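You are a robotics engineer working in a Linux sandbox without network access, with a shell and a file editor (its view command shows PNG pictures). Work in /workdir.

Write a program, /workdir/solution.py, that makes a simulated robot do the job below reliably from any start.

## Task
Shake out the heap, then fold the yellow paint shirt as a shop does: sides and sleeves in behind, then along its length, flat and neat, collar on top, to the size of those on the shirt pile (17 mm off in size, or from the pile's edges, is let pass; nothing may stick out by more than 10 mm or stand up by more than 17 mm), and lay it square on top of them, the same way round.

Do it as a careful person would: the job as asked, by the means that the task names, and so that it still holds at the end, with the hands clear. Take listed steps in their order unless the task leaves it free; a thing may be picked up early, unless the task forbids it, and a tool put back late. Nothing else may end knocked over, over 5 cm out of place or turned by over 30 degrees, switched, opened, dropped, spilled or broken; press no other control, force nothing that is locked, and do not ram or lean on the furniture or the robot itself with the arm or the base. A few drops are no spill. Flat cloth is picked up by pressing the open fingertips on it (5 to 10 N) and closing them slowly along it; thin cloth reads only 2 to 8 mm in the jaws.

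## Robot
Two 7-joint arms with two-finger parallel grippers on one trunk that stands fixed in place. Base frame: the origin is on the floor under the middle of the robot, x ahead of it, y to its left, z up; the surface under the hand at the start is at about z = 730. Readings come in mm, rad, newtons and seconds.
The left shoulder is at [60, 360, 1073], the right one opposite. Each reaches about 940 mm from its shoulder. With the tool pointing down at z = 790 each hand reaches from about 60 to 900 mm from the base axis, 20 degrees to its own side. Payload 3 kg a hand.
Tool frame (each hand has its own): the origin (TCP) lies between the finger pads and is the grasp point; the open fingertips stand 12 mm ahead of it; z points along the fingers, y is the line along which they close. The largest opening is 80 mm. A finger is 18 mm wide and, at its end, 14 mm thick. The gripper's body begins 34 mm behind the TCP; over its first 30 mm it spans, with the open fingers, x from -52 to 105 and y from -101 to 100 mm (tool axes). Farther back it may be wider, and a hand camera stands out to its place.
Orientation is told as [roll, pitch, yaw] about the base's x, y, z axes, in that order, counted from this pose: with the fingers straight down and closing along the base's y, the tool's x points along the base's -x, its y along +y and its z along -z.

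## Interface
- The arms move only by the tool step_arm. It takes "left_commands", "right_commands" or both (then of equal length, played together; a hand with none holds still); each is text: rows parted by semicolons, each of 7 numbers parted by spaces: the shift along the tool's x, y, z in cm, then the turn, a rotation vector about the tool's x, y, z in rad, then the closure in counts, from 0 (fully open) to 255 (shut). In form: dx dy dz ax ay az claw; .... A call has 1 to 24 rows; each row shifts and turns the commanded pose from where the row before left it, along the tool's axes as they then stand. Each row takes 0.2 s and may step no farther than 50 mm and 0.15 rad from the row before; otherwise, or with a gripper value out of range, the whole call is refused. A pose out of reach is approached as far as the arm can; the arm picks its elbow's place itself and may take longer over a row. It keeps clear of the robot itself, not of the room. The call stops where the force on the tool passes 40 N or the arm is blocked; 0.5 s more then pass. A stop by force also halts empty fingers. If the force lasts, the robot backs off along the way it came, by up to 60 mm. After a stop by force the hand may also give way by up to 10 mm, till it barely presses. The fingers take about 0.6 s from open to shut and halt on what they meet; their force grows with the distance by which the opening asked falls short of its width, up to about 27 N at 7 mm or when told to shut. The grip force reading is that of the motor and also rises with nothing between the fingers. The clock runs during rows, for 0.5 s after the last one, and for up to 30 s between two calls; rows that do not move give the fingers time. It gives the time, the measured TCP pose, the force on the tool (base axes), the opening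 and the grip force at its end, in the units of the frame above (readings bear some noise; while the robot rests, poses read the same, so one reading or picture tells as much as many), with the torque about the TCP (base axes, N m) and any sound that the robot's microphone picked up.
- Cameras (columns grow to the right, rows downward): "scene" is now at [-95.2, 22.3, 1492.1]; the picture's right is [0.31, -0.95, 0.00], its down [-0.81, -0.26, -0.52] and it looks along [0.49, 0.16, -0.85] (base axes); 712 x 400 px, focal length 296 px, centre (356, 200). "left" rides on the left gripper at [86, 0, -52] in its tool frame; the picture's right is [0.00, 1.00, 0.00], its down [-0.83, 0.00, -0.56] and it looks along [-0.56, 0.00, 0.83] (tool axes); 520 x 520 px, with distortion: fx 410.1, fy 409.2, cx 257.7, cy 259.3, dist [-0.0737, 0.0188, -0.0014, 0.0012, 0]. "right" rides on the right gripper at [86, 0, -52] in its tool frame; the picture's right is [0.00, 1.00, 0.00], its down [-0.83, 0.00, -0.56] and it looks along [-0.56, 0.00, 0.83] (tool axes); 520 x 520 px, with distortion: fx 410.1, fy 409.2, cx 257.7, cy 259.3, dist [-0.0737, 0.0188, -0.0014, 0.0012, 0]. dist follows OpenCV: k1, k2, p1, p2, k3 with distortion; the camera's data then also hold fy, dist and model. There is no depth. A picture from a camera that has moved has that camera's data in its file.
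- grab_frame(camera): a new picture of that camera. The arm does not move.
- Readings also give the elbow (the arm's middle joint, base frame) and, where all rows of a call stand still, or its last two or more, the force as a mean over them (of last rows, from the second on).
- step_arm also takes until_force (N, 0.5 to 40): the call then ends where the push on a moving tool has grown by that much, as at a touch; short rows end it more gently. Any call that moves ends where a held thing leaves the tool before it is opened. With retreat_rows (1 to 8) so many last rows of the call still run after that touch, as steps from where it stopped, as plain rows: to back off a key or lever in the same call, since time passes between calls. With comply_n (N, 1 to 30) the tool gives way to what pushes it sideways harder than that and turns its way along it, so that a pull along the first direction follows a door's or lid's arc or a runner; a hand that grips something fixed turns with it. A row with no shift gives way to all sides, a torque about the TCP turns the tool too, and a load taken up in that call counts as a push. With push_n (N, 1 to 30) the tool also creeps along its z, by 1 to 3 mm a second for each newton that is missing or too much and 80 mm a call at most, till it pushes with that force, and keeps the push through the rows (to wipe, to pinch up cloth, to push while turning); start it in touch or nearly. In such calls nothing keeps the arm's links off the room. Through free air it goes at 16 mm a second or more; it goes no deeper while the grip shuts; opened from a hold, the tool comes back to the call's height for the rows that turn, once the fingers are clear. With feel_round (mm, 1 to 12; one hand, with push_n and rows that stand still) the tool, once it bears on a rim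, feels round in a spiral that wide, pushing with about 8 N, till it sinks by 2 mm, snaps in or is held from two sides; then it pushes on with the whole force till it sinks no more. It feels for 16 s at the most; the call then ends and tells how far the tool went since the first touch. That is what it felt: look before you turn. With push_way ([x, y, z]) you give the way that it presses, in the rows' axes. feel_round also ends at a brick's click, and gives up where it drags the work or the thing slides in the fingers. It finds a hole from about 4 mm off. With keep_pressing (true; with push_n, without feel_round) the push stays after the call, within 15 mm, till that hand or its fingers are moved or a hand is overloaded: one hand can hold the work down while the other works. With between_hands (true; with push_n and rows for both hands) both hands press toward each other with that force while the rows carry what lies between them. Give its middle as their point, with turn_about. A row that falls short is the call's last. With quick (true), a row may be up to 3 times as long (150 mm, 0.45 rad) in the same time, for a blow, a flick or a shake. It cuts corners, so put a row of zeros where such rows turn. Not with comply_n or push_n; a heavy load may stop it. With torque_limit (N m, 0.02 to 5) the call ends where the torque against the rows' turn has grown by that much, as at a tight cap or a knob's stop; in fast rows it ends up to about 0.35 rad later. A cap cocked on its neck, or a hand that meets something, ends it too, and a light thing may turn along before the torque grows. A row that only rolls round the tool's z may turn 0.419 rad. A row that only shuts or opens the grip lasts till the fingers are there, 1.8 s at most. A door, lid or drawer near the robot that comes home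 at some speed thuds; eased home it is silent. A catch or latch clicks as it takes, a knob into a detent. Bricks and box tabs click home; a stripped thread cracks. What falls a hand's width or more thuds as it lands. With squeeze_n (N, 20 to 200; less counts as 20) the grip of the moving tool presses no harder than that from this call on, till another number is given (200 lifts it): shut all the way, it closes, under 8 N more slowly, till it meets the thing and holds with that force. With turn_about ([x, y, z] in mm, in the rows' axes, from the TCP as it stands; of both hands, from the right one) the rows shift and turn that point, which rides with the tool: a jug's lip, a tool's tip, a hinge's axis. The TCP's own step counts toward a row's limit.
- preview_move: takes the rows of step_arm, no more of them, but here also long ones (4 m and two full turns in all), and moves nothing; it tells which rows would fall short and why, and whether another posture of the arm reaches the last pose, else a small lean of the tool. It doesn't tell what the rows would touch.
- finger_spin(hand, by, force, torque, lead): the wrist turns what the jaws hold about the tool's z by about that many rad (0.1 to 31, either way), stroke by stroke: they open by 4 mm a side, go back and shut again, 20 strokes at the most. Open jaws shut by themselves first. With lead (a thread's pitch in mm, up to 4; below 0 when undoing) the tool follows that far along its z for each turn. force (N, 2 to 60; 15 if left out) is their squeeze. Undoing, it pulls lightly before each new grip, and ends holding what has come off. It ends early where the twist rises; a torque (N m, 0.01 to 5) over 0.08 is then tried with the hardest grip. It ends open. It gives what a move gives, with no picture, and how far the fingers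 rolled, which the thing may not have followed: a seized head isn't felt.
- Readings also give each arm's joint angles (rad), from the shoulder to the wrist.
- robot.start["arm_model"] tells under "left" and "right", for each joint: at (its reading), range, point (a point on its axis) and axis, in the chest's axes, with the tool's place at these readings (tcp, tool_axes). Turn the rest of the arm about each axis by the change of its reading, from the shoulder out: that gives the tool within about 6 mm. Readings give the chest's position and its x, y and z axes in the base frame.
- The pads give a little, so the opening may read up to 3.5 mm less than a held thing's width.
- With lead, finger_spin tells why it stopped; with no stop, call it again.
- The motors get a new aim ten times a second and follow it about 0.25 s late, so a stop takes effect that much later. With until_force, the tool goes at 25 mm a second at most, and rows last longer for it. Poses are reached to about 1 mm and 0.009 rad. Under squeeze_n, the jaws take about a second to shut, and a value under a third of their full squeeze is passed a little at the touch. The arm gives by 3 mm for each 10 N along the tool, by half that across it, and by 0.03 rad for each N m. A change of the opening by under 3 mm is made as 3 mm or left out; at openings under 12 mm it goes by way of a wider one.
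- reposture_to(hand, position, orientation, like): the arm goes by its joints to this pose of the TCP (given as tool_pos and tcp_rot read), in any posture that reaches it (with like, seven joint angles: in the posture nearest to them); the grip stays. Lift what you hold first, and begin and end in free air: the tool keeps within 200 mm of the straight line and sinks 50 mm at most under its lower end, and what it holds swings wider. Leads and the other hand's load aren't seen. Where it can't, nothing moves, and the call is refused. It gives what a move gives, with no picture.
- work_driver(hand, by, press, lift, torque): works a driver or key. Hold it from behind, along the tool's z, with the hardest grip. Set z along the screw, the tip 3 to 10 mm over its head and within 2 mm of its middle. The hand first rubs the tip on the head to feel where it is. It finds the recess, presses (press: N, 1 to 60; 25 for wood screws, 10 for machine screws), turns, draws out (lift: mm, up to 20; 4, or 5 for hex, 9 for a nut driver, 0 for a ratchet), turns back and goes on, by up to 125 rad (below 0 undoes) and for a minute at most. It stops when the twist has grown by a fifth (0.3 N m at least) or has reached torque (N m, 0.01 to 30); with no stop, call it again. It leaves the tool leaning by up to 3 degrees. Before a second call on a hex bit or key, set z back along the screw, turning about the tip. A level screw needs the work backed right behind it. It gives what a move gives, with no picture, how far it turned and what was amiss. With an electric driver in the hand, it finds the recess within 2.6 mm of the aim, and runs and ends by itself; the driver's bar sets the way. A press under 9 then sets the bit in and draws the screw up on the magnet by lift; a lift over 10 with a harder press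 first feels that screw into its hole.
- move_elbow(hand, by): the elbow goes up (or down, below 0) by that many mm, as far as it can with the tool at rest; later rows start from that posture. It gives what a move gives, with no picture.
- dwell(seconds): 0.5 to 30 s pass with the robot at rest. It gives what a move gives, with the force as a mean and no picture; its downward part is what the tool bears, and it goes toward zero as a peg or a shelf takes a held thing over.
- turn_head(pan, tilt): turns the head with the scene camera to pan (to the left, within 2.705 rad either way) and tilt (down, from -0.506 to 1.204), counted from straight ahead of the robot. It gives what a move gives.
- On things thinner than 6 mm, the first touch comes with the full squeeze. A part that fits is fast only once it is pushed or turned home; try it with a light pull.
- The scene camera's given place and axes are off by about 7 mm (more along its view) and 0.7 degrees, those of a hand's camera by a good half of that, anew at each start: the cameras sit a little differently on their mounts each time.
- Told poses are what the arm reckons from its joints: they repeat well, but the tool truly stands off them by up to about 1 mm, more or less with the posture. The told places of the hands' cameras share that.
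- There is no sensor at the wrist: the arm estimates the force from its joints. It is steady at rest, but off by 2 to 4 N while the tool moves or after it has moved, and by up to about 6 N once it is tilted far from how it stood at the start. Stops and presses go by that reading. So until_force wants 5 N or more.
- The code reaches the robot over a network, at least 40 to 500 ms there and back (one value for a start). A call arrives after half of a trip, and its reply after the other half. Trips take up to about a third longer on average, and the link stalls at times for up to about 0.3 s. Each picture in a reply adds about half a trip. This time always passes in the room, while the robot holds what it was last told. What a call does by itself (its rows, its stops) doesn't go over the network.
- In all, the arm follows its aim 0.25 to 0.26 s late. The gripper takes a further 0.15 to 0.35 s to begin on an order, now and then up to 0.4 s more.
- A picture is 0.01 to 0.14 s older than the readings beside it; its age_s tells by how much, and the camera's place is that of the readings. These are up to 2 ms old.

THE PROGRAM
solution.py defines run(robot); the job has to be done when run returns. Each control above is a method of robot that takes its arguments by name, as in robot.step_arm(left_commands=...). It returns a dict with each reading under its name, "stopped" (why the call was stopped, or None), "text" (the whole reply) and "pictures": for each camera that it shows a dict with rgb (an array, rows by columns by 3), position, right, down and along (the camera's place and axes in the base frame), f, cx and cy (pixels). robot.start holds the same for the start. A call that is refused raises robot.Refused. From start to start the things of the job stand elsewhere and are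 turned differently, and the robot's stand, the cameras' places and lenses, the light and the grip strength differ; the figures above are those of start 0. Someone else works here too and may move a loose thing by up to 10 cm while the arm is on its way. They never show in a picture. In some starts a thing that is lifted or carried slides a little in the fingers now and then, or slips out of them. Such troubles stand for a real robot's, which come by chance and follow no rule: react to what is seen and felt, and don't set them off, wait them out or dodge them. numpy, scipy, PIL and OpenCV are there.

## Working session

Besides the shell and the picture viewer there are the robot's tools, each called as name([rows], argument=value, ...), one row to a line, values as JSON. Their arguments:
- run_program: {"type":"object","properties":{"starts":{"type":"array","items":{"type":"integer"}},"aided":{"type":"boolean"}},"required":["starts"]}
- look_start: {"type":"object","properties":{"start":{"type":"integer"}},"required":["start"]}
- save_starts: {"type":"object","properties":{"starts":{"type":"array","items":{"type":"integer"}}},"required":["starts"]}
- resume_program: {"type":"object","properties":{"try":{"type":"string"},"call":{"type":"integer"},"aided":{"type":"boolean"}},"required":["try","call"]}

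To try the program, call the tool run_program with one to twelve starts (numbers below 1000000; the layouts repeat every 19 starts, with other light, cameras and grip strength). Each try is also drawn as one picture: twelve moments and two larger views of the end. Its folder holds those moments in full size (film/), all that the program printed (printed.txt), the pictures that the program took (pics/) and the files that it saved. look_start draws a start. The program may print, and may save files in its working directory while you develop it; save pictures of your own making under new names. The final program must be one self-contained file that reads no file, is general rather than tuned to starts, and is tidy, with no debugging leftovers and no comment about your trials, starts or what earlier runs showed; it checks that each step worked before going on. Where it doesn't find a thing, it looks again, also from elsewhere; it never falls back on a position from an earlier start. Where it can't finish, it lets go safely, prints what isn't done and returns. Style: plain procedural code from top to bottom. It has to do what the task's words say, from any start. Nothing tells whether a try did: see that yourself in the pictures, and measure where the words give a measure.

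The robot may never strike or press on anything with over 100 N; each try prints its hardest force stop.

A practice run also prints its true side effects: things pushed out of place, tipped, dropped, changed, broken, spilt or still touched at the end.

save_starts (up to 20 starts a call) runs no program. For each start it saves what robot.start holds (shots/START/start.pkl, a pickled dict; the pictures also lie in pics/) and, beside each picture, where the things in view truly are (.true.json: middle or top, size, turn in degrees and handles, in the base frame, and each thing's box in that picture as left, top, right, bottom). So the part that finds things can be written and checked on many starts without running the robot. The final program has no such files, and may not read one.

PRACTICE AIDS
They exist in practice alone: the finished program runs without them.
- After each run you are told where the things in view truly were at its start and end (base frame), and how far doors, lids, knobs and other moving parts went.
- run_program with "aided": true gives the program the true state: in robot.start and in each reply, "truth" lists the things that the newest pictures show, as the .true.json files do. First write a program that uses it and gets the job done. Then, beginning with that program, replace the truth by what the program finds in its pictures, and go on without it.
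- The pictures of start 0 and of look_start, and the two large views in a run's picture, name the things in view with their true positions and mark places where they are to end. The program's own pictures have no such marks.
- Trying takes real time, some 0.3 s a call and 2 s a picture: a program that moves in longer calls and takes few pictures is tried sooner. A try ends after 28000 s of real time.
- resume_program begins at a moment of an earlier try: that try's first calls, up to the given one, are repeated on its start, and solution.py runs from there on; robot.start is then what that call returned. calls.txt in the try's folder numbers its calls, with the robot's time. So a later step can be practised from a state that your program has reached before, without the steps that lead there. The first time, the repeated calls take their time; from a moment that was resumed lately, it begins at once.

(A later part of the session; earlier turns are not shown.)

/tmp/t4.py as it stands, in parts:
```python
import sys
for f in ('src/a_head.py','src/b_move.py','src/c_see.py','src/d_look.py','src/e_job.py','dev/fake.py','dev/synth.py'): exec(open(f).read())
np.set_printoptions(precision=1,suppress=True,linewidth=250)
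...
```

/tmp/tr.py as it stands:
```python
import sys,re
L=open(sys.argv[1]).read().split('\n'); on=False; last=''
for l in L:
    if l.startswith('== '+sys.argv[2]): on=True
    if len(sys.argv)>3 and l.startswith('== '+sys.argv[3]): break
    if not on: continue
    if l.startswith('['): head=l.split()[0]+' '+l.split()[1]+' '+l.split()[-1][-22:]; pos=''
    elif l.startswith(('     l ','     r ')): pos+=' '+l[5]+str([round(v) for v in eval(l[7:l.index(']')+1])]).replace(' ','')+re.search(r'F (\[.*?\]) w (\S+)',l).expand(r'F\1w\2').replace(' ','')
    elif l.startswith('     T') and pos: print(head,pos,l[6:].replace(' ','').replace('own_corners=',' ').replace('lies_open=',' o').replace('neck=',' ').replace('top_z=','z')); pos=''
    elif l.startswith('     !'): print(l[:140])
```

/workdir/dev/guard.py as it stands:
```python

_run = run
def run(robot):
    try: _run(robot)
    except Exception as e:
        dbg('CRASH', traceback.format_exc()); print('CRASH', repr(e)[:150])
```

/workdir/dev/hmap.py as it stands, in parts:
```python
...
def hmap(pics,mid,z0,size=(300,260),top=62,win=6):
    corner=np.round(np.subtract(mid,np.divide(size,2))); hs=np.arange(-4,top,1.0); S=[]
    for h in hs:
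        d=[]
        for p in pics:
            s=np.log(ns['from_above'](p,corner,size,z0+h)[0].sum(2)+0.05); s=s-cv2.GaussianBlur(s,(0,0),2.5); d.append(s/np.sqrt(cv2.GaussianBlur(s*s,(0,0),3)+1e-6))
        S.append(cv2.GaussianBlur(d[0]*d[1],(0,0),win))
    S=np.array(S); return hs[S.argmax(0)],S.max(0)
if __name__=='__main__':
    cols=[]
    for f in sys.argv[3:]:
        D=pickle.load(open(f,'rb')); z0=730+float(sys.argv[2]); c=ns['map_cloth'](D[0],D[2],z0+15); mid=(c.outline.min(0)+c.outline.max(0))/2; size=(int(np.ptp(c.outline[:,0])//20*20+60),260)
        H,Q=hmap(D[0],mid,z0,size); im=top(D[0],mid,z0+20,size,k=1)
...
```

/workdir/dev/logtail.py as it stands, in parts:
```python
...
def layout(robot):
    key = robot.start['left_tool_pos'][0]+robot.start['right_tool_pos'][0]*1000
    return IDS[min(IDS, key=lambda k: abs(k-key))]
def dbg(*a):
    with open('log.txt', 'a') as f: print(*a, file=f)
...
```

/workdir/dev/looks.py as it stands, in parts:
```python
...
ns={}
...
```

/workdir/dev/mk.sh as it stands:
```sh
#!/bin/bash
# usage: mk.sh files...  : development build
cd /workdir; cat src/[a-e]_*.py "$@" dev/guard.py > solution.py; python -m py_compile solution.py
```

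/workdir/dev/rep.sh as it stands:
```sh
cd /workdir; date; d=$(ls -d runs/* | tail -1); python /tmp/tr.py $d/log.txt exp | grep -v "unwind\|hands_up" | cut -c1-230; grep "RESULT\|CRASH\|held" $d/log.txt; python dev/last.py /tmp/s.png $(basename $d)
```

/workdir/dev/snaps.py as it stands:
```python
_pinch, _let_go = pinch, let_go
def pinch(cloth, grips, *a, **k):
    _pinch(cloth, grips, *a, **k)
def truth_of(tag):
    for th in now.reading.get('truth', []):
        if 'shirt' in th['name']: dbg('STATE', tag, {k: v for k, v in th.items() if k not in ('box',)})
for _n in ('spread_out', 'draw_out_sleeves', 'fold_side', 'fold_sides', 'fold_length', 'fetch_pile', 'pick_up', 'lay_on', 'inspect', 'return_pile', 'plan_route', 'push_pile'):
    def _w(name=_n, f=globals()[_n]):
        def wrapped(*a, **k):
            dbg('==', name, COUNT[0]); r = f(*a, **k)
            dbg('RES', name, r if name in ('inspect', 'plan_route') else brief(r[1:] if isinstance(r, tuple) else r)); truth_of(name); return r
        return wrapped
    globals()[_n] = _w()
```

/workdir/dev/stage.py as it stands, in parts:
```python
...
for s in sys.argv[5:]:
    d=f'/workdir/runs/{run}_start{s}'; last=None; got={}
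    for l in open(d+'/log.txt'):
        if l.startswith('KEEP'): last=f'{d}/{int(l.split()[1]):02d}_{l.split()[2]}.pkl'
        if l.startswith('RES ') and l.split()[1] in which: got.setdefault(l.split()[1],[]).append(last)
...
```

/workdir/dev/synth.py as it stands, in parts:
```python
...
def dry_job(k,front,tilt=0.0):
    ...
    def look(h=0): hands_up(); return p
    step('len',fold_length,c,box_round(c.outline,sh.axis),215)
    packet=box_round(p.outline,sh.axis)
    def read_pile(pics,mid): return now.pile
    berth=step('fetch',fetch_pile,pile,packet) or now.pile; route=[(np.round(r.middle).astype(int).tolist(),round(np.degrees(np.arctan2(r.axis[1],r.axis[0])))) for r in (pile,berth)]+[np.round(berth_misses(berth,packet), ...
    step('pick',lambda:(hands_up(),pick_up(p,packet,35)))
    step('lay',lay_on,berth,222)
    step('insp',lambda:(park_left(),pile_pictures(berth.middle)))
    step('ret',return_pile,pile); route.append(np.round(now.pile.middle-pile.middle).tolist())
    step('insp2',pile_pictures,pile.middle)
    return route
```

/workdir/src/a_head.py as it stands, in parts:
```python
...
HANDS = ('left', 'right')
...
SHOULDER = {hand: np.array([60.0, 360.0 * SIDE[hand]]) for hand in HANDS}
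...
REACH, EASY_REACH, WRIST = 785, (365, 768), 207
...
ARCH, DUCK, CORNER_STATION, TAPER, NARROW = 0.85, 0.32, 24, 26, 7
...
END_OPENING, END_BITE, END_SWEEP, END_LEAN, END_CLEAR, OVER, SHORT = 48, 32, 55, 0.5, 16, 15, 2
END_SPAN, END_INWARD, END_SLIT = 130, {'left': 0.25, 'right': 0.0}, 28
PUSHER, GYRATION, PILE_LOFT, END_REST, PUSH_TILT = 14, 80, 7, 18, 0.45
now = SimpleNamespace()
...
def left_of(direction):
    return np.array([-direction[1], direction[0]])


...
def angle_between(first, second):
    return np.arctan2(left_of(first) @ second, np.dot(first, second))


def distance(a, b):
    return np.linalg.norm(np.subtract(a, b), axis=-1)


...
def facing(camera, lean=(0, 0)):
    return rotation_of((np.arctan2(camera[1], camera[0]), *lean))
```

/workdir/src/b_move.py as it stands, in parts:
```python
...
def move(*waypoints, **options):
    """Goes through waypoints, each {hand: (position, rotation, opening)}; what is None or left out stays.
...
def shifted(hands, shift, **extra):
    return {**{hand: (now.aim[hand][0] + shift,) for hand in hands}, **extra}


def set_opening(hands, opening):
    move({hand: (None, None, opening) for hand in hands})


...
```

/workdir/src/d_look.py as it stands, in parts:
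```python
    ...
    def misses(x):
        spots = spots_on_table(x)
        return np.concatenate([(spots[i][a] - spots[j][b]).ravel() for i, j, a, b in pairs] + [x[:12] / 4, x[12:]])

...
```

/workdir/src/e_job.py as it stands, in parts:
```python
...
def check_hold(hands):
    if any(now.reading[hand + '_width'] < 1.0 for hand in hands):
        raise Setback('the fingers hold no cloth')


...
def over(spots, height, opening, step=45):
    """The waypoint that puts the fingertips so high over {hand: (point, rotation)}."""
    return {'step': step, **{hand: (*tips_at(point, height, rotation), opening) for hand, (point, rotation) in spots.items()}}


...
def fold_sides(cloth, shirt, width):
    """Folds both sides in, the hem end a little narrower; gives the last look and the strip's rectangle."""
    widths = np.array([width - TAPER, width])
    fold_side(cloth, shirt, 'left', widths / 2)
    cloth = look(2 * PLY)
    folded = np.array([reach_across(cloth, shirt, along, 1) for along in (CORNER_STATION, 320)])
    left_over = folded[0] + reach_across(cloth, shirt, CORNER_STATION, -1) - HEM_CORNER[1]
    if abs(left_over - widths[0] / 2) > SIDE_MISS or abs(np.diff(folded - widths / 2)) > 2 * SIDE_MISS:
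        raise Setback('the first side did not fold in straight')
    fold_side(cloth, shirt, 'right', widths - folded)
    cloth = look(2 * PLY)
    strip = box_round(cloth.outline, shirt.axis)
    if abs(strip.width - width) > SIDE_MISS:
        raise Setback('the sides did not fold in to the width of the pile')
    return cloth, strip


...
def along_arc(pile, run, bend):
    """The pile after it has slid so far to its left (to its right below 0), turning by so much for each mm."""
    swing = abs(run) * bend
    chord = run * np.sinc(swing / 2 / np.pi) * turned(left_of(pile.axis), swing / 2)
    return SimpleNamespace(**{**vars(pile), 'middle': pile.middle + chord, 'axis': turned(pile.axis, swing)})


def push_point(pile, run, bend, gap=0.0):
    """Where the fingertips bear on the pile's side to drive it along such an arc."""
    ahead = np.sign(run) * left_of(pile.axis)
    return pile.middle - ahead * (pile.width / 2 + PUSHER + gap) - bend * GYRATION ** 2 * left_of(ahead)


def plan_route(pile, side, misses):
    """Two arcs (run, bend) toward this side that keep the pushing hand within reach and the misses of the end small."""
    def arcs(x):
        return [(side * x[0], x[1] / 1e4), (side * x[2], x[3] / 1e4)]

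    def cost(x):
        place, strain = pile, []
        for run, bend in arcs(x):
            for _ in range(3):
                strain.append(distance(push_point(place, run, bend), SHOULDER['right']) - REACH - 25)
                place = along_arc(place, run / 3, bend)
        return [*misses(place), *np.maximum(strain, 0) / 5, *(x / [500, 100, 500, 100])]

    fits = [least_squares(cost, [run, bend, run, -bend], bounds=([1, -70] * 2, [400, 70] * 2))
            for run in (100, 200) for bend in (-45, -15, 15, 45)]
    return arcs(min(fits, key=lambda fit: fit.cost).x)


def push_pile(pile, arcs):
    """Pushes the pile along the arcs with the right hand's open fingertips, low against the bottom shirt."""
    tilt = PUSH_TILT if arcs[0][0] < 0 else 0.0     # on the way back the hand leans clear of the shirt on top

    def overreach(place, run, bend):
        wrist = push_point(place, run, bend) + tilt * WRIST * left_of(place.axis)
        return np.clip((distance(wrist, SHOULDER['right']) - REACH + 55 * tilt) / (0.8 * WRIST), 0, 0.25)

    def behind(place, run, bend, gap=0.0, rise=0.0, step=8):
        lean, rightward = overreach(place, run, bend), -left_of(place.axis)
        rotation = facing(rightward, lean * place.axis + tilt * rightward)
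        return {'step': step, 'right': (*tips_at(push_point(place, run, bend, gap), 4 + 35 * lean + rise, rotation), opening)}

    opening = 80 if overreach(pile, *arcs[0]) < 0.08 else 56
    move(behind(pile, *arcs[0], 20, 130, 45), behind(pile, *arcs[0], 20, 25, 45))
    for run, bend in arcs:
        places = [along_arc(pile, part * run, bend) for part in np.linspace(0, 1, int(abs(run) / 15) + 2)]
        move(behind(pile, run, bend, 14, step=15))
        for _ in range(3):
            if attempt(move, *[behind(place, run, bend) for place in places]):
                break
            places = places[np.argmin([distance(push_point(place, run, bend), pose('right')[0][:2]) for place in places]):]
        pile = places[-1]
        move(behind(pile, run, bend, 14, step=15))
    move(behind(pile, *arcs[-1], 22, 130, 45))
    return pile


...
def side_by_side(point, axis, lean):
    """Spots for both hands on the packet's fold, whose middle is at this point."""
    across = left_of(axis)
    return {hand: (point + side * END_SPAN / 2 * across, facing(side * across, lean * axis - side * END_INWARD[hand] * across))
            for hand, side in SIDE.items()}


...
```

```bash
cd /workdir && python - <<'E'
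s=open('src/e_job.py').read()
s=s.replace('''def plan_route(pile, side, misses):''','''def push_tilt(run):
    """On the way back the pushing hand leans clear of the shirt on top."""
    return PUSH_TILT if run < 0 else 0.0


def overreach(pile, run, bend):
    """The forward lean that the pushing hand needs to reach the pile."""
    wrist = push_point(pile, run, bend) + push_tilt(run) * WRIST * left_of(pile.axis)
    return max(distance(wrist, SHOULDER['right']) - REACH + 55 * push_tilt(run), 0) / (0.8 * WRIST)


def plan_route(pile, side, misses):''')
s=s.replace('''            for _ in range(3):
                strain.append(distance(push_point(place, run, bend), SHOULDER['right']) - REACH - 25)
                place = along_arc(place, run / 3, bend)
        return [*misses(place), *np.maximum(strain, 0) / 5,''','''            strain += [overreach(along_arc(place, part * run, bend), run, bend) - 0.15 for part in (0, 0.5, 1)]
            place = along_arc(place, run, bend)
        return [*misses(place), *np.maximum(strain, 0) / 0.025,''')
a=s.index("    tilt = PUSH_TILT if arcs[0][0] < 0"); b=s.index("    def behind(place")
s=s[:a]+s[b:]
s=s.replace('''        lean, rightward = overreach(place, run, bend), -left_of(place.axis)
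        rotation = facing(rightward, lean * place.axis + tilt * rightward)''','''        lean, rightward = min(overreach(place, run, bend), 0.25), -left_of(place.axis)
        rotation = facing(rightward, lean * place.axis + push_tilt(run) * rightward)''')
s=s.replace("    opening = 80 if overreach(pile, *arcs[0]) < 0.08 else 56\n","    opening = 80 if overreach(pile, *arcs[0]) < 0.08 else 56\n")
open('src/e_job.py','w').write(s)
s=open('dev/synth.py').read()
s=s.replace("route.append(np.round(now.pile.middle-pile.middle).tolist())","route.append([*np.round(now.pile.middle-pile.middle).tolist(),round(np.degrees(angle_between(pile.axis,now.pile.axis)))])")
open('dev/synth.py','w').write(s)
E
(PAR=0 python dev/t4.py > /tmp/p0 2>&1 & PAR=1 python dev/t4.py > /tmp/p1 2>&1; wait); cat /tmp/p0 /tmp/p1 | sed 's/slv:G15.  s1:G16.  len:G126//; s/pick:G148  lay:G147//' | cut -c1-250
```

```text
0 -50 t252      [([666, -536], 8), ([608, -256], 1), [0.0, 0.0, 0.0, 0.0, 0.1], [(137, 14), (149, -21)], [-0.0, -0.0, 0]]
2 -50 t256      [([579, -509], -33), ([608, -256], 1), [0.0, 0.0, 0.0, 0.0, 0.1], [(160, 43), (100, -9)], [-0.0, 0.0, 0]]
4 -50 t248      [([647, -500], 13), ([607, -256], 1), [0.0, 0.0, 0.0, 0.0, 0.1], [(114, -1), (134, -15)], [-0.0, 0.0, 0]]
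6 -50 t262      [([731, -506], 9), ([706, -104], 0), [0.0, 0.0, 0.0, 0.0, 0.0], [(202, -5), (201, -2)], [0.0, 0.0, 0]]
8 -50 t264    fetch:G169    insp:G169  [([820, -499], 11), ([743, -84], 12), [0.1, 0.0, 0.0, 0.0, 1.0], [(22, -11), (400, 1)], [2.0, 1.0, -3]]
10 -50 t248      [([583, -479], 0), ([605, -255], 0), [0.0, 0.0, 0.0, 0.0, -0.0], [(113, -17), (112, 17)], [0.0, -0.0, 0]]
12 -50 t264      [([465, -575], -18), ([605, -255], 0), [0.0, 0.0, 0.0, 0.0, -0.0], [(166, -22), (189, 36)], [0.0, -0.0, 0]]
14 -50 t250      [([638, -514], 0), ([608, -256], 1), [0.0, 0.0, 0.0, 0.0, 0.1], [(131, 17), (129, -16)], [-0.0, 0.0, 0]]
16 -50 t267      [([740, -593], 8), ([706, -104], 0), [0.0, 0.0, 0.0, 0.0, 0.0], [(245, -3), (245, -3)], [0.0, 0.0, 0]]
18 -50 t250      [([620, -492], 0), ([608, -256], 1), [0.0, 0.0, 0.0, 0.0, 0.1], [(119, 8), (118, -8)], [-0.0, 0.0, 0]]
1 -30 t250      [([656, -439], 31), ([607, -235], 0), [0.0, 0.0, 0.0, 0.0, 0.0], [(152, -30), (61, -12)], [-0.0, -0.0, 0]]
3 -50 t259      [([726, -529], 34), ([608, -256], 1), [0.0, 0.0, 0.0, 0.0, 0.1], [(124, -2), (179, -31)], [-0.0, -0.0, 0]]
5 -50 t253      [([544, -453], -10), ([605, -254], 0), [0.0, 0.1, 0.0, 0.0, -0.0], [(98, -34), (112, 46)], [0.0, -0.0, 0]]
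7 -50 t262      [([691, -539], -15), ([706, -104], 0), [0.0, 0.0, 0.0, 0.0, 0.0], [(223, 14), (214, -3)], [0.0, 0.0, 0]]
9 -50 t262      [([592, -507], 33), ([601, -252], 0), [0.0, 0.4, 0.0, 0.3, 0.0], [(148, -65), (116, 34)], [0.0, -0.0, 0]]
11 -30 t245      [([634, -423], 19), ([607, -251], 0), [0.0, 0.0, 0.0, 0.0, 0.0], [(108, -22), (67, -13)], [-0.0, -0.0, 0]]
13 -50 t250      [([663, -508], 20), ([607, -256], 1), [0.0, 0.0, 0.0, 0.0, 0.0], [(117, -7), (143, -18)], [-0.0, 0.0, 0]]
15 -50 t265    fetch:G167    insp:G167  [([812, -539], -23), ([745, -82], 12), [0.1, 0.0, 0.1, 0.0, 1.1], [(319, 28), (158, -17)], [-7.0, -0.0, 12]]
17 -50 t269      [([507, -568], 25), ([605, -255], 0), [0.0, 0.0, 0.0, 0.0, -0.0], [(186, -68), (161, 52)], [0.0, -0.0, 0]]
```

```bash
cd /workdir && cat > dev/v17.py <<'E'
SIDE_MISS, LENGTH_MISS, ROUNDS, ARC = 45, 45, 6, False
W1, W2, W3 = dict(NARROW=7, TAPER=26), dict(NARROW=13, TAPER=12), dict(NARROW=13, TAPER=28)
VAR = {1: W1, 6: W1, 2: {**W1, 'ARC': 1}, 7: {**W1, 'ARC': 1}, 4: W2, 8: W2, 9: {**W2, 'ARC': 1}, 15: {**W2, 'ARC': 1}, 12: W3, 16: W3, 17: {**W3, 'ARC': 1}, 10: {**W3, 'ARC': 1}}
_lay_line = lay_on
def lay_on(pile, length):
    if not ARC: return _lay_line(pile, length)
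    dbg('== lay_on', COUNT[0])
    hang, top = length + 12 - END_BITE, pile.height + PILE_LOFT
    end = pile.middle - pile.axis * (pile.length / 2 - END_REST)
    start = end + pile.axis * (hang + OVER)
    lean = np.clip((distance(start + END_SPAN / 2 * left_of(pile.axis), SHOULDER['left']) - 820) / 130, END_LEAN, 0.9)
    move(over(side_by_side(start, pile.axis, lean), top + hang + 35, 0, 30))
    move(over(side_by_side(start, pile.axis, lean), top + hang + 8, 0, 15),
         *[over(side_by_side(start + (end - start) * np.sin(a) ** 1.3, pile.axis, lean + (END_LEAN - lean) * np.sin(a)), top + END_CLEAR + (hang - 8) * np.cos(a) ** 1.1, 0, 20) for a in np.linspace(0, 1.57, 12)[1:]])
    check_hold(HANDS)
    set_opening(HANDS, END_SLIT)
    move(shifted(HANDS, [*(-END_SWEEP * pile.axis), 0], step=12),
         over(side_by_side(end - (END_SWEEP + 10) * pile.axis, pile.axis, -0.1), top + 110, END_SLIT))
_job = run
def run(robot):
    k = layout(robot); dbg('LAYOUT', k, VAR.get(k)); globals().update(VAR.get(k, {}))
    _job(robot)
E
dev/mk.sh dev/logtail.py dev/snaps.py dev/v17.py
```

```text
(no output)
```

run_program(starts=[1,2,4,6,7,8,9,10,12,15,16,17], aided=true)

```text
start 1: the program ran to its end; ended at 305 s after 172 calls; force stops 0; side effects: none; picture: runs/023_start1/film.png
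truly, at the start (base frame, mm): yellow paint shirt middle [441.0, 77.0, 762.0], its own corners (two of the hem, then the upper outer ends) [[362.0, 73.0, 731.0], [434.0, 82.0, 731.0], [490.0, -21.0, 731.0], [386.0, 154.0, 731.0]], the middle of its top edge [525.0, 55.0, 735.0], 20% lying open; laundry tray middle [647.0, 418.0, 755.0], turned -15.0 degrees
truly, at the end (base frame, mm): yellow paint shirt middle [646.0, -442.0, 787.0], its own corners (two of the hem, then the upper outer ends) [[673.0, -363.0, 784.0], [735.0, -424.0, 778.0], [646.0, -380.0, 792.0], [702.0, -466.0, 798.0]], the middle of its top edge [746.0, -385.0, 773.0], 27% lying open; folded purple paint shirt middle [654.0, -431.0, 761.0], turned -60.0 degrees; folded teal paint shirt middle [655.0, -439.0, 740.0], turned -61.0 degrees; laundry tray middle [647.0, 418.0, 755.0], turned -15.0 degrees

start 2: the program ran to its end; ended at 343 s after 190 calls; force stops 0; side effects: none; picture: runs/023_start2/film.png
truly, at the start (base frame, mm): yellow paint shirt middle [391.0, 27.0, 762.0], its own corners (two of the hem, then the upper outer ends) [[312.0, 23.0, 731.0], [384.0, 32.0, 731.0], [440.0, -71.0, 731.0], [336.0, 104.0, 731.0]], the middle of its top edge [475.0, 5.0, 735.0], 20% lying open; laundry tray middle [654.0, 416.0, 755.0], turned 1.0 degrees
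truly, at the end (base frame, mm): yellow paint shirt middle [544.0, -482.0, 786.0], its own corners (two of the hem, then the upper outer ends) [[653.0, -485.0, 776.0], [577.0, -563.0, 773.0], [595.0, -454.0, 786.0], [546.0, -538.0, 800.0]], the middle of its top edge [655.0, -553.0, 773.0], 28% lying open; folded purple paint shirt middle [580.0, -497.0, 761.0], turned -122.0 degrees; folded teal paint shirt middle [574.0, -496.0, 740.0], turned -125.0 degrees; laundry tray middle [654.0, 416.0, 755.0], turned 1.0 degrees

start 4: the program ran to its end; ended at 302 s after 171 calls; force stops 0; side effects: none; picture: runs/023_start4/film.png
truly, at the start (base frame, mm): yellow paint shirt middle [391.0, 27.0, 762.0], its own corners (two of the hem, then the upper outer ends) [[312.0, 23.0, 731.0], [384.0, 32.0, 731.0], [440.0, -71.0, 731.0], [336.0, 104.0, 731.0]], the middle of its top edge [475.0, 5.0, 735.0], 20% lying open; laundry tray middle [590.0, 397.0, 755.0], turned 10.0 degrees; folded purple paint shirt middle [647.0, -500.0, 761.0], turned -77.0 degrees; folded teal paint shirt middle [650.0, -502.0, 740.0], turned -79.0 degrees
truly, at the end (base frame, mm): yellow paint shirt middle [634.0, -497.0, 786.0], its own corners (two of the hem, then the upper outer ends) [[706.0, -427.0, 776.0], [717.0, -529.0, 776.0], [649.0, -462.0, 792.0], [668.0, -536.0, 799.0]], the middle of its top edge [751.0, -477.0, 773.0], 29% lying open; folded purple paint shirt middle [648.0, -493.0, 761.0], turned -77.0 degrees; folded teal paint shirt middle [650.0, -493.0, 740.0], turned -79.0 degrees; laundry tray middle [590.0, 397.0, 755.0], turned 10.0 degrees

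start 6: the program ran to its end; ended at 331 s after 174 calls; force stops 0; side effects: none; picture: runs/023_start6/film.png
truly, at the start (base frame, mm): yellow paint shirt middle [441.0, 27.0, 762.0], its own corners (two of the hem, then the upper outer ends) [[362.0, 23.0, 731.0], [434.0, 32.0, 731.0], [490.0, -71.0, 731.0], [386.0, 104.0, 731.0]], the middle of its top edge [525.0, 5.0, 735.0], 20% lying open; laundry tray middle [669.0, 366.0, 755.0], turned 13.0 degrees
truly, at the end (base frame, mm): yellow paint shirt middle [726.0, -502.0, 786.0], its own corners (two of the hem, then the upper outer ends) [[805.0, -443.0, 773.0], [801.0, -539.0, 787.0], [760.0, -457.0, 781.0], [746.0, -500.0, 788.0]], the middle of its top edge [846.0, -494.0, 771.0], 28% lying open; folded purple paint shirt middle [730.0, -496.0, 761.0], turned -82.0 degrees; folded teal paint shirt middle [732.0, -491.0, 740.0], turned -82.0 degrees; laundry tray middle [669.0, 366.0, 755.0], turned 13.0 degrees

start 7: the program ran to its end; ended at 349 s after 193 calls; force stops 0; side effects: none; picture: runs/023_start7/film.png
truly, at the start (base frame, mm): yellow paint shirt middle [391.0, 27.0, 762.0], its own corners (two of the hem, then the upper outer ends) [[312.0, 23.0, 731.0], [384.0, 32.0, 731.0], [440.0, -71.0, 731.0], [336.0, 104.0, 731.0]], the middle of its top edge [475.0, 5.0, 735.0], 20% lying open; laundry tray middle [565.0, 417.0, 755.0], turned 1.0 degrees; folded purple paint shirt middle [691.0, -539.0, 761.0], turned -105.0 degrees
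truly, at the end (base frame, mm): yellow paint shirt middle [669.0, -534.0, 786.0], its own corners (two of the hem, then the upper outer ends) [[780.0, -508.0, 774.0], [726.0, -605.0, 774.0], [700.0, -519.0, 782.0], [695.0, -515.0, 785.0]], the middle of its top edge [784.0, -582.0, 773.0], 29% lying open; folded purple paint shirt middle [694.0, -529.0, 761.0], turned -106.0 degrees; folded teal paint shirt middle [690.0, -536.0, 740.0], turned -108.0 degrees; laundry tray middle [565.0, 417.0, 755.0], turned 1.0 degrees

start 8: the program ran to its end; ended at 311 s after 176 calls; force stops 2, the hardest at 40 N; side effects: none; picture: runs/023_start8/film.png
truly, at the start (base frame, mm): yellow paint shirt middle [491.0, 77.0, 762.0], its own corners (two of the hem, then the upper outer ends) [[412.0, 73.0, 731.0], [484.0, 82.0, 731.0], [540.0, -21.0, 731.0], [436.0, 154.0, 731.0]], the middle of its top edge [575.0, 55.0, 735.0], 20% lying open; folded purple paint shirt middle [820.0, -499.0, 761.0], turned -79.0 degrees; folded teal paint shirt middle [822.0, -501.0, 740.0], turned -81.0 degrees
truly, at the end (base frame, mm): yellow paint shirt middle [809.0, -511.0, 786.0], its own corners (two of the hem, then the upper outer ends) [[878.0, -446.0, 775.0], [899.0, -544.0, 779.0], [838.0, -476.0, 788.0], [839.0, -546.0, 794.0]], the middle of its top edge [928.0, -496.0, 773.0], 29% lying open; folded purple paint shirt middle [820.0, -497.0, 761.0], turned -81.0 degrees; folded teal paint shirt middle [822.0, -490.0, 740.0], turned -81.0 degrees

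start 9: the program ran to its end; ended at 313 s after 174 calls; force stops 0; side effects: none; picture: runs/023_start9/film.png
truly, at the start (base frame, mm): yellow paint shirt middle [391.0, 27.0, 762.0], its own corners (two of the hem, then the upper outer ends) [[312.0, 23.0, 731.0], [384.0, 32.0, 731.0], [440.0, -71.0, 731.0], [336.0, 104.0, 731.0]], the middle of its top edge [475.0, 5.0, 735.0], 20% lying open; laundry tray middle [611.0, 386.0, 755.0], turned 3.0 degrees; folded purple paint shirt middle [592.0, -507.0, 761.0], turned -57.0 degrees; folded teal paint shirt middle [595.0, -518.0, 740.0], turned -60.0 degrees
truly, at the end (base frame, mm): yellow paint shirt middle [560.0, -520.0, 784.0], its own corners (two of the hem, then the upper outer ends) [[594.0, -433.0, 776.0], [654.0, -522.0, 775.0], [549.0, -471.0, 780.0], [622.0, -536.0, 793.0]], the middle of its top edge [684.0, -463.0, 773.0], 29% lying open; folded purple paint shirt middle [589.0, -494.0, 761.0], turned -58.0 degrees; folded teal paint shirt middle [590.0, -503.0, 740.0], turned -60.0 degrees; laundry tray middle [611.0, 386.0, 755.0], turned 3.0 degrees

start 10: the program ran to its end; ended at 362 s after 190 calls; force stops 0; side effects: none; picture: runs/023_start10/film.png
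truly, at the start (base frame, mm): yellow paint shirt middle [391.0, 77.0, 762.0], its own corners (two of the hem, then the upper outer ends) [[312.0, 73.0, 731.0], [384.0, 82.0, 731.0], [440.0, -21.0, 731.0], [336.0, 154.0, 731.0]], the middle of its top edge [475.0, 55.0, 735.0], 20% lying open; laundry tray middle [643.0, 429.0, 755.0], turned 9.0 degrees
truly, at the end (base frame, mm): yellow paint shirt middle [567.0, -474.0, 786.0], its own corners (two of the hem, then the upper outer ends) [[637.0, -480.0, 784.0], [638.0, -521.0, 776.0], [593.0, -447.0, 787.0], [604.0, -497.0, 783.0]], the middle of its top edge [683.0, -526.0, 773.0], 27% lying open; folded purple paint shirt middle [607.0, -482.0, 761.0], turned -106.0 degrees; folded teal paint shirt middle [604.0, -487.0, 740.0], turned -108.0 degrees; laundry tray middle [643.0, 429.0, 755.0], turned 9.0 degrees

start 12: the program ran to its end; ended at 374 s after 193 calls; force stops 0; side effects: none; picture: runs/023_start12/film.png
truly, at the start (base frame, mm): yellow paint shirt middle [391.0, 27.0, 762.0], its own corners (two of the hem, then the upper outer ends) [[312.0, 23.0, 731.0], [384.0, 32.0, 731.0], [440.0, -71.0, 731.0], [336.0, 104.0, 731.0]], the middle of its top edge [475.0, 5.0, 735.0], 20% lying open; laundry tray middle [643.0, 382.0, 755.0], turned -17.0 degrees
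truly, at the end (base frame, mm): yellow paint shirt middle [459.0, -561.0, 787.0], its own corners (two of the hem, then the upper outer ends) [[540.0, -552.0, 777.0], [521.0, -622.0, 774.0], [494.0, -539.0, 789.0], [460.0, -575.0, 795.0]], the middle of its top edge [568.0, -596.0, 773.0], 27% lying open; folded purple paint shirt middle [468.0, -566.0, 761.0], turned -107.0 degrees; folded teal paint shirt middle [463.0, -569.0, 740.0], turned -110.0 degrees; laundry tray middle [643.0, 382.0, 755.0], turned -17.0 degrees

start 15: the program ran to its end; ended at 358 s after 176 calls; force stops 0; side effects: none; picture: runs/023_start15/film.png
truly, at the start (base frame, mm): yellow paint shirt middle [541.0, 27.0, 762.0], its own corners (two of the hem, then the upper outer ends) [[462.0, 22.0, 731.0], [534.0, 31.0, 731.0], [590.0, -71.0, 731.0], [486.0, 104.0, 731.0]], the middle of its top edge [625.0, 5.0, 735.0], 20% lying open
truly, at the end (base frame, mm): yellow paint shirt middle [776.0, -555.0, 779.0], its own corners (two of the hem, then the upper outer ends) [[841.0, -502.0, 783.0], [830.0, -597.0, 776.0], [806.0, -516.0, 781.0], [834.0, -614.0, 781.0]], the middle of its top edge [913.0, -571.0, 773.0], 29% lying open; folded purple paint shirt middle [833.0, -539.0, 761.0], turned -93.0 degrees; folded teal paint shirt middle [838.0, -517.0, 740.0], turned -86.0 degrees

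start 16: the program ran to its end; ended at 130 s after 61 calls; force stops 0; side effects: shirt is still touched; picture: runs/023_start16/film.png
truly, at the start (base frame, mm): yellow paint shirt middle [485.0, 9.0, 762.0], its own corners (two of the hem, then the upper outer ends) [[564.0, 13.0, 731.0], [492.0, 4.0, 731.0], [436.0, 107.0, 731.0], [540.0, -68.0, 731.0]], the middle of its top edge [401.0, 31.0, 735.0], 20% lying open; laundry tray middle [687.0, 400.0, 755.0], turned -8.0 degrees
truly, at the end (base frame, mm): yellow paint shirt middle [585.0, -94.0, 738.0], its own corners (two of the hem, then the upper outer ends) [[791.0, 9.0, 737.0], [694.0, -294.0, 732.0], [501.0, -295.0, 734.0], [568.0, 93.0, 748.0]], the middle of its top edge [617.0, -109.0, 746.0], 59% lying open; folded purple paint shirt middle [740.0, -593.0, 761.0], turned -82.0 degrees; folded teal paint shirt middle [742.0, -596.0, 740.0], turned -84.0 degrees; laundry tray middle [687.0, 400.0, 755.0], turned -8.0 degrees
CRASH Setback('a move was out of reach')

start 17: the program ran to its end; ended at 318 s after 176 calls; force stops 0; side effects: none; picture: runs/023_start17/film.png
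truly, at the start (base frame, mm): yellow paint shirt middle [391.0, 27.0, 762.0], its own corners (two of the hem, then the upper outer ends) [[312.0, 23.0, 731.0], [384.0, 32.0, 731.0], [440.0, -71.0, 731.0], [336.0, 104.0, 731.0]], the middle of its top edge [475.0, 5.0, 735.0], 20% lying open; laundry tray middle [664.0, 403.0, 755.0], turned -6.0 degrees
truly, at the end (base frame, mm): yellow paint shirt middle [477.0, -577.0, 788.0], its own corners (two of the hem, then the upper outer ends) [[538.0, -519.0, 776.0], [548.0, -557.0, 774.0], [480.0, -518.0, 791.0], [538.0, -607.0, 798.0]], the middle of its top edge [597.0, -533.0, 773.0], 26% lying open; folded purple paint shirt middle [508.0, -559.0, 761.0], turned -67.0 degrees; folded teal paint shirt middle [508.0, -567.0, 740.0], turned -68.0 degrees; laundry tray middle [664.0, 403.0, 755.0], turned -6.0 degrees
```

```bash
cd /workdir && cat > dev/final.py <<'E'
"""usage: final.py out run which(0 first inspect, -1 last) starts... : the shirt on the pile with the true pile outline, in the pile's axes"""
import sys,re
exec(open('/workdir/dev/hmap.py').read().split("if __name__=='__main__':\n    cols")[0])
out,run,which=sys.argv[1],sys.argv[2],int(sys.argv[3]); ims=[]
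for s in sys.argv[4:]:
    d=f'/workdir/runs/{run}_start{s}'; got=[]; var=''
    for l in open(d+'/log.txt'):
        if l.startswith('KEEP'): last=f'{d}/{int(l.split()[1]):02d}_{l.split()[2]}.pkl'
        if l.startswith('RES inspect'): got.append((last,l[12:].strip()))
        if l.startswith('LAYOUT'): var=re.sub(r"[{}' ]",'',l.split(' ',2)[2].strip())
    if not got: continue
    D=pickle.load(open(got[which][0],'rb')); T={t['name'].split()[-3]:t for t in D[1] if 'shirt' in t['name']}
    P=T.get('purple') or T.get('teal'); mid=np.array(P['centre'][:2]); a=np.radians(P['yaw']+90); ax=np.array([np.cos(a),np.sin(a)]); ac=np.array([-ax[1],ax[0]])
    c=ns['map_cloth'](D[0],mid,783,(440,440)); p=(c.outline-mid)@np.column_stack([ax,ac]); b=ns['box_round'](p,np.array([1.,0]))
    ov=np.array([p[:,0].max()-114.5,-p[:,0].min()-114.5,p[:,1].max()-94.5,-p[:,1].min()-94.5])
    w=[np.ptp(p[np.abs(p[:,0]-u)<4,1]) if np.any(np.abs(p[:,0]-u)<4) else 0 for u in (p[:,0].min()+25,0,p[:,0].max()-45)]
    dt=(np.array(T['teal']['centre'][:2])-mid)@np.column_stack([ax,ac]) if 'teal' in T else ''
    print(s,var,'over c/f/l/r',np.round(ov),f'box {b.length:.0f}x{b.width:.0f} {np.degrees(np.arctan2(b.axis[1],b.axis[0])):.0f}deg','w',np.round(w),'top',T['yellow']['top_z'],'teal',np.round(dt) if len(dt) else '')
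    im=top(D[0],mid,786,(400,400),k=0); M=cv2.getRotationMatrix2D((200,200),-np.degrees(a),1); im=cv2.warpAffine(im,M,(400,400))[50:350,70:330].copy()
    cv2.rectangle(im,(130-94,150-114),(130+94,150+114),(0,0,255),1); cv2.putText(im,s,(3,14),0,0.5,(255,0,0),1); ims.append(im)
while len(ims)>6 and len(ims)%6: ims.append(ims[0]*0)
Image.fromarray(np.vstack([np.hstack(ims[i:i+6]) for i in range(0,len(ims),6)])).save(out)
E
S="1 6 2 7 4 8 9 15 12 17 10"; python dev/final.py /tmp/a.png 023 0 $S; echo; python dev/final.py /tmp/b.png 023 -1 $S | cut -d' ' -f1,3-; grep -H "RES fold_sides\|RES fold_length" runs/023*/log.txt | sed 's/.*start\([0-9]*\).*RES \(fold_[a-z]*\).*length.: \([0-9.]*\), .width.: \([0-9.]*\).*/\1 \2 \3 \4/' | paste - - 
```

```text
1 NARROW:7,TAPER:26 over c/f/l/r [-2. -0.  1. -4.] box 225x187 1deg w [168. 177. 179.] top 810.0 teal [ 3. -4.]
6 NARROW:7,TAPER:26 over c/f/l/r [ 6. -1. 11. -4.] box 235x196 -0deg w [166. 183. 192.] top 805.0 teal [ 2. -5.]
2 NARROW:7,TAPER:26,ARC:1 over c/f/l/r [-9. 19. -4.  2.] box 238x187 -1deg w [173. 187. 174.] top 809.0 teal [ 2. -3.]
7 NARROW:7,TAPER:26,ARC:1 over c/f/l/r [-2. 14. -3. 10.] box 239x196 -2deg w [165. 186. 195.] top 810.0 teal [ 1. -5.]
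4 NARROW:13,TAPER:12 over c/f/l/r [-3.  4.  7.  7.] box 226x200 -3deg w [176. 191. 188.] top 809.0 teal [ 3. -2.]
8 NARROW:13,TAPER:12 over c/f/l/r [2. 1. 6. 7.] box 228x204 2deg w [175. 192. 188.] top 808.0 teal [0. 1.]
9 NARROW:13,TAPER:12,ARC:1 over c/f/l/r [-9. 25. -0.  4.] box 241x191 -3deg w [163. 191. 175.] top 809.0 teal [ 3. -6.]
15 NARROW:13,TAPER:12,ARC:1 over c/f/l/r [-4. 24.  6. -2.] box 244x193 2deg w [169. 192. 172.] top 804.0 teal [ 1. -1.]
12 NARROW:13,TAPER:28 over c/f/l/r [ 3.  0.  2. -7.] box 228x186 2deg w [162. 177. 180.] top 809.0 teal [ 1. -4.]
17 NARROW:13,TAPER:28,ARC:1 over c/f/l/r [ -7.  18.  -7. -12.] box 239x171 0deg w [151. 169. 168.] top 810.0 teal [ 2. -6.]
10 NARROW:13,TAPER:28,ARC:1 over c/f/l/r [-14.  26.  -7.   3.] box 234x182 -5deg w [163. 182. 178.] top 809.0 teal [ 2. -4.]

1 over c/f/l/r [-1. -0. -4.  2.] box 226x187 1deg w [168. 175. 180.] top 810.0 teal [-3. -7.]
6 over c/f/l/r [ 2.  2. -4.  8.] box 230x194 -1deg w [163. 182. 191.] top 806.0 teal [3. 5.]
2 over c/f/l/r [-12.  21.  -7.   7.] box 238x186 -2deg w [170. 184. 174.] top 809.0 teal [-6. -2.]
7 over c/f/l/r [ -4.  17. -14.  21.] box 236x198 -3deg w [167. 189. 193.] top 809.0 teal [-2. -8.]
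4 over c/f/l/r [-4.  5.  4.  9.] box 226x201 -3deg w [178. 195. 188.] top 809.0 teal [ 2. -0.]
8 over c/f/l/r [ 0.  1. -6. 22.] box 230x205 1deg w [176. 194. 188.] top 808.0 teal [3. 7.]
9 over c/f/l/r [-8. 24. -4.  8.] box 242x193 -2deg w [169. 192. 177.] top 810.0 teal [-4. -8.]
15 over c/f/l/r [-27.  37. -10.  17.] box 239x195 0deg w [163. 178. 176.] top 803.0 teal [ 4. 22.]
12 over c/f/l/r [ 3. -1. -1. -2.] box 228x187 1deg w [163. 177. 180.] top 809.0 teal [-4. -4.]
17 over c/f/l/r [-10.  21. -15.  -3.] box 239x171 2deg w [150. 169. 169.] top 810.0 teal [-3. -7.]
10 over c/f/l/r [-15.  27.  -9.   6.] box 234x182 -5deg w [160. 182. 178.] top 809.0 teal [-2. -6.]
1 fold_sides 438.9 173.1	1 fold_length 217.8 176.2
10 fold_sides 441.2 170.6	10 fold_length 215.5 172.5
12 fold_sides 440.0 167.0	12 fold_length 218.6 172.0
15 fold_sides 436.8 167.2	15 fold_length 222.9 168.0
17 fold_sides 443.4 161.5	17 fold_length 219.1 166.0
2 fold_sides 443.0 176.2	2 fold_length 220.9 179.7
4 fold_sides 440.4 180.3	4 fold_length 214.7 185.2
6 fold_sides 443.5 167.6	6 fold_length 221.8 170.7
7 fold_sides 446.2 172.6	7 fold_length 216.8 178.0
8 fold_sides 445.7 175.9	8 fold_length 216.6 183.0
9 fold_sides 440.8 174.4	9 fold_length 213.2 177.2
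```

View /tmp/a.png

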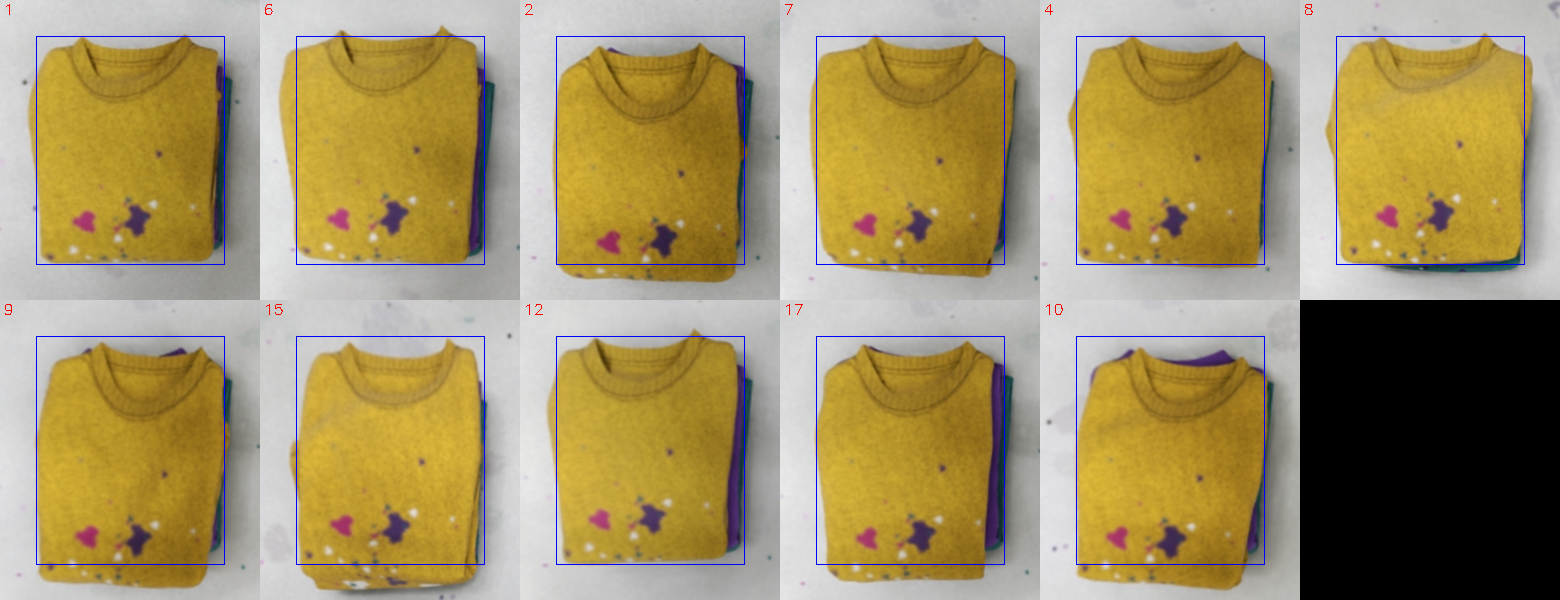

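```bash
cd /workdir && f=""; for s in 1 6 4 8 12 7; do f="$f $(ls runs/023_start$s/*_look.pkl | tail -2 | head -1)"; done; python dev/hmap.py /tmp/s.png 36 $f; python /tmp/tr.py runs/023_start16/log.txt spread_out | grep -v "unwind\|hands_up" | tail -12 | cut -c1-250; grep "RES straight\|RES fit" runs/023_start16/log.txt | cut -c1-250; python dev/looks.py /tmp/a.png 023 0.45 0 16 7 10 12 2
```

```text
runs/023_start1/14_look.pkl pct 10/50/90/99 [21. 31. 40. 43.] q 0.59 [810.0]
runs/023_start6/14_look.pkl pct 10/50/90/99 [21. 34. 38. 39.] q 0.7 [805.0]
runs/023_start4/14_look.pkl pct 10/50/90/99 [17. 31. 39. 42.] q 0.67 [809.0]
runs/023_start8/14_look.pkl pct 10/50/90/99 [20. 33. 41. 43.] q 0.64 [808.0]
runs/023_start12/15_look.pkl pct 10/50/90/99 [22. 33. 42. 47.] q 0.55 [809.0]
runs/023_start7/15_look.pkl pct 10/50/90/99 [16. 32. 40. 42.] q 0.63 [810.0]
[46] t=94.4 d_out>turn_round>slide  l[679,-12,844]F[0.9,-0.9,-1.9]w0.0 r[562,-190,844]F[0.2,-0.1,-0.2]w0.0 z766 [[426,-28,736],[725,81,732],[857,-79,735],[488,-260,749]] o0.62 [625,-98,736]
[47] t=97.7 d_out>turn_round>slide  l[562,-12,760]F[-0.2,0.6,0.6]w0.0 r[681,-189,759]F[0.2,-0.1,-0.1]w0.0 z766 [[426,-28,736],[725,81,732],[857,-80,734],[488,-260,749]] o0.62 [625,-98,736]
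[48] t=102.7 rn_round>slide>attempt  l[679,-12,746]F[-0.6,0.7,1.9]w0.0 r[563,-190,747]F[3.0,-1.2,6.9]w0.0 z766 [[596,101,735],[829,-112,732],[736,-301,734],[424,-73,748]] o0.6 [629,-107,747]
[49] t=104.4 d_out>turn_round>slide  l[679,-12,845]F[-0.4,0.5,-1.4]w0.0 r[562,-188,844]F[-0.5,-0.5,0.2]w0.0 z766 [[596,101,736],[829,-112,732],[736,-301,734],[424,-73,748]] o0.61 [629,-107,747]
[50] t=107.9 d_out>turn_round>slide  l[562,-12,758]F[0.7,-0.2,-0.1]w0.0 r[680,-189,759]F[0.6,0.2,-0.7]w0.0 z766 [[596,101,736],[829,-112,732],[736,-301,734],[424,-73,748]] o0.61 [629,-107,747]
[51] t=112.8 rn_round>slide>attempt  l[680,-12,746]F[-1.8,1.9,3.7]w0.0 r[563,-188,746]F[1.0,-2.7,7.5]w0.0 z766 [[791,9,737],[694,-293,732],[501,-295,734],[568,93,748]] o0.59 [617,-109,746]
[52] t=114.5 d_out>turn_round>slide  l[679,-12,844]F[-0.4,1.5,-0.7]w0.0 r[562,-188,844]F[0.2,-0.1,-0.5]w0.0 z766 [[791,9,737],[694,-294,732],[501,-295,734],[568,93,748]] o0.59 [617,-109,746]
[57] t=124.9 spread_out>pinch>pinch  l[781,-5,853]F[-0.1,0.1,-1.4]w38.1 r[692,-271,853]F[0.7,-0.7,0.0]w38.1 z766 [[791,9,737],[694,-294,732],[501,-295,734],[568,93,748]] o0.59 [617,-109,746]
     ! left hand out of reach, approached as far as the arm can: row 2 (row 2: the arm is stretched; short by 11.0 mm and 0.0 rad)
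[60] t=127.8 pinch>pinch>attempt  l[779,-4,782]F[0.2,0.0,-0.6]w38.1 r[692,-271,770]F[0.5,0.3,0.9]w38.1 z766 [[791,9,737],[694,-294,732],[501,-295,734],[568,93,748]] o0.59 [617,-109,746]
     ! left hand out of reach, approached as far as the arm can: row 5 (row 5: the arm is stretched; short by 6.0 mm and 0.0 rad)
[61] t=129.7 spread_out>pinch>pinch  l[778,-5,764]F[0.0,0.7,-0.6]w38.1 r[693,-271,752]F[0.1,0.5,0.5]w38.1 z766 [[791,9,737],[694,-294,732],[501,-295,734],[568,93,748]] o0.59 [617,-109,746]
RES straight_edges []
RES straight_edges [{'ends': [[490.1, -216.5], [514.9, 92.4]], 'middle': [502.5, -62.0], 'inward': [0.997, -0.08], 'stitch': 0.101, 'score': 1.3}, {'ends': [[729.1, -282.2], [490.1, -216.5]], 'middle': [609.6, -249.3], 'inward': [0.265, 0.964], 'stit
RES fit_body {'hem': [492.8, -61.8], 'axis': [0.996, -0.089], 'miss': 28.2, 'worst': 142.1}
RES straight_edges [{'ends': [[789.2, 6.8], [692.5, -290.6]], 'middle': [740.9, -141.9], 'inward': [-0.951, 0.309], 'stitch': 0.073, 'score': 1.2}, {'ends': [[569.2, 113.8], [789.2, 6.8]], 'middle': [679.2, 60.3], 'inward': [-0.438, -0.899], 'stitch'
RES fit_body {'hem': [754.1, -145.7], 'axis': [-0.951, 0.31], 'miss': 30.9, 'worst': 147.7}
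```

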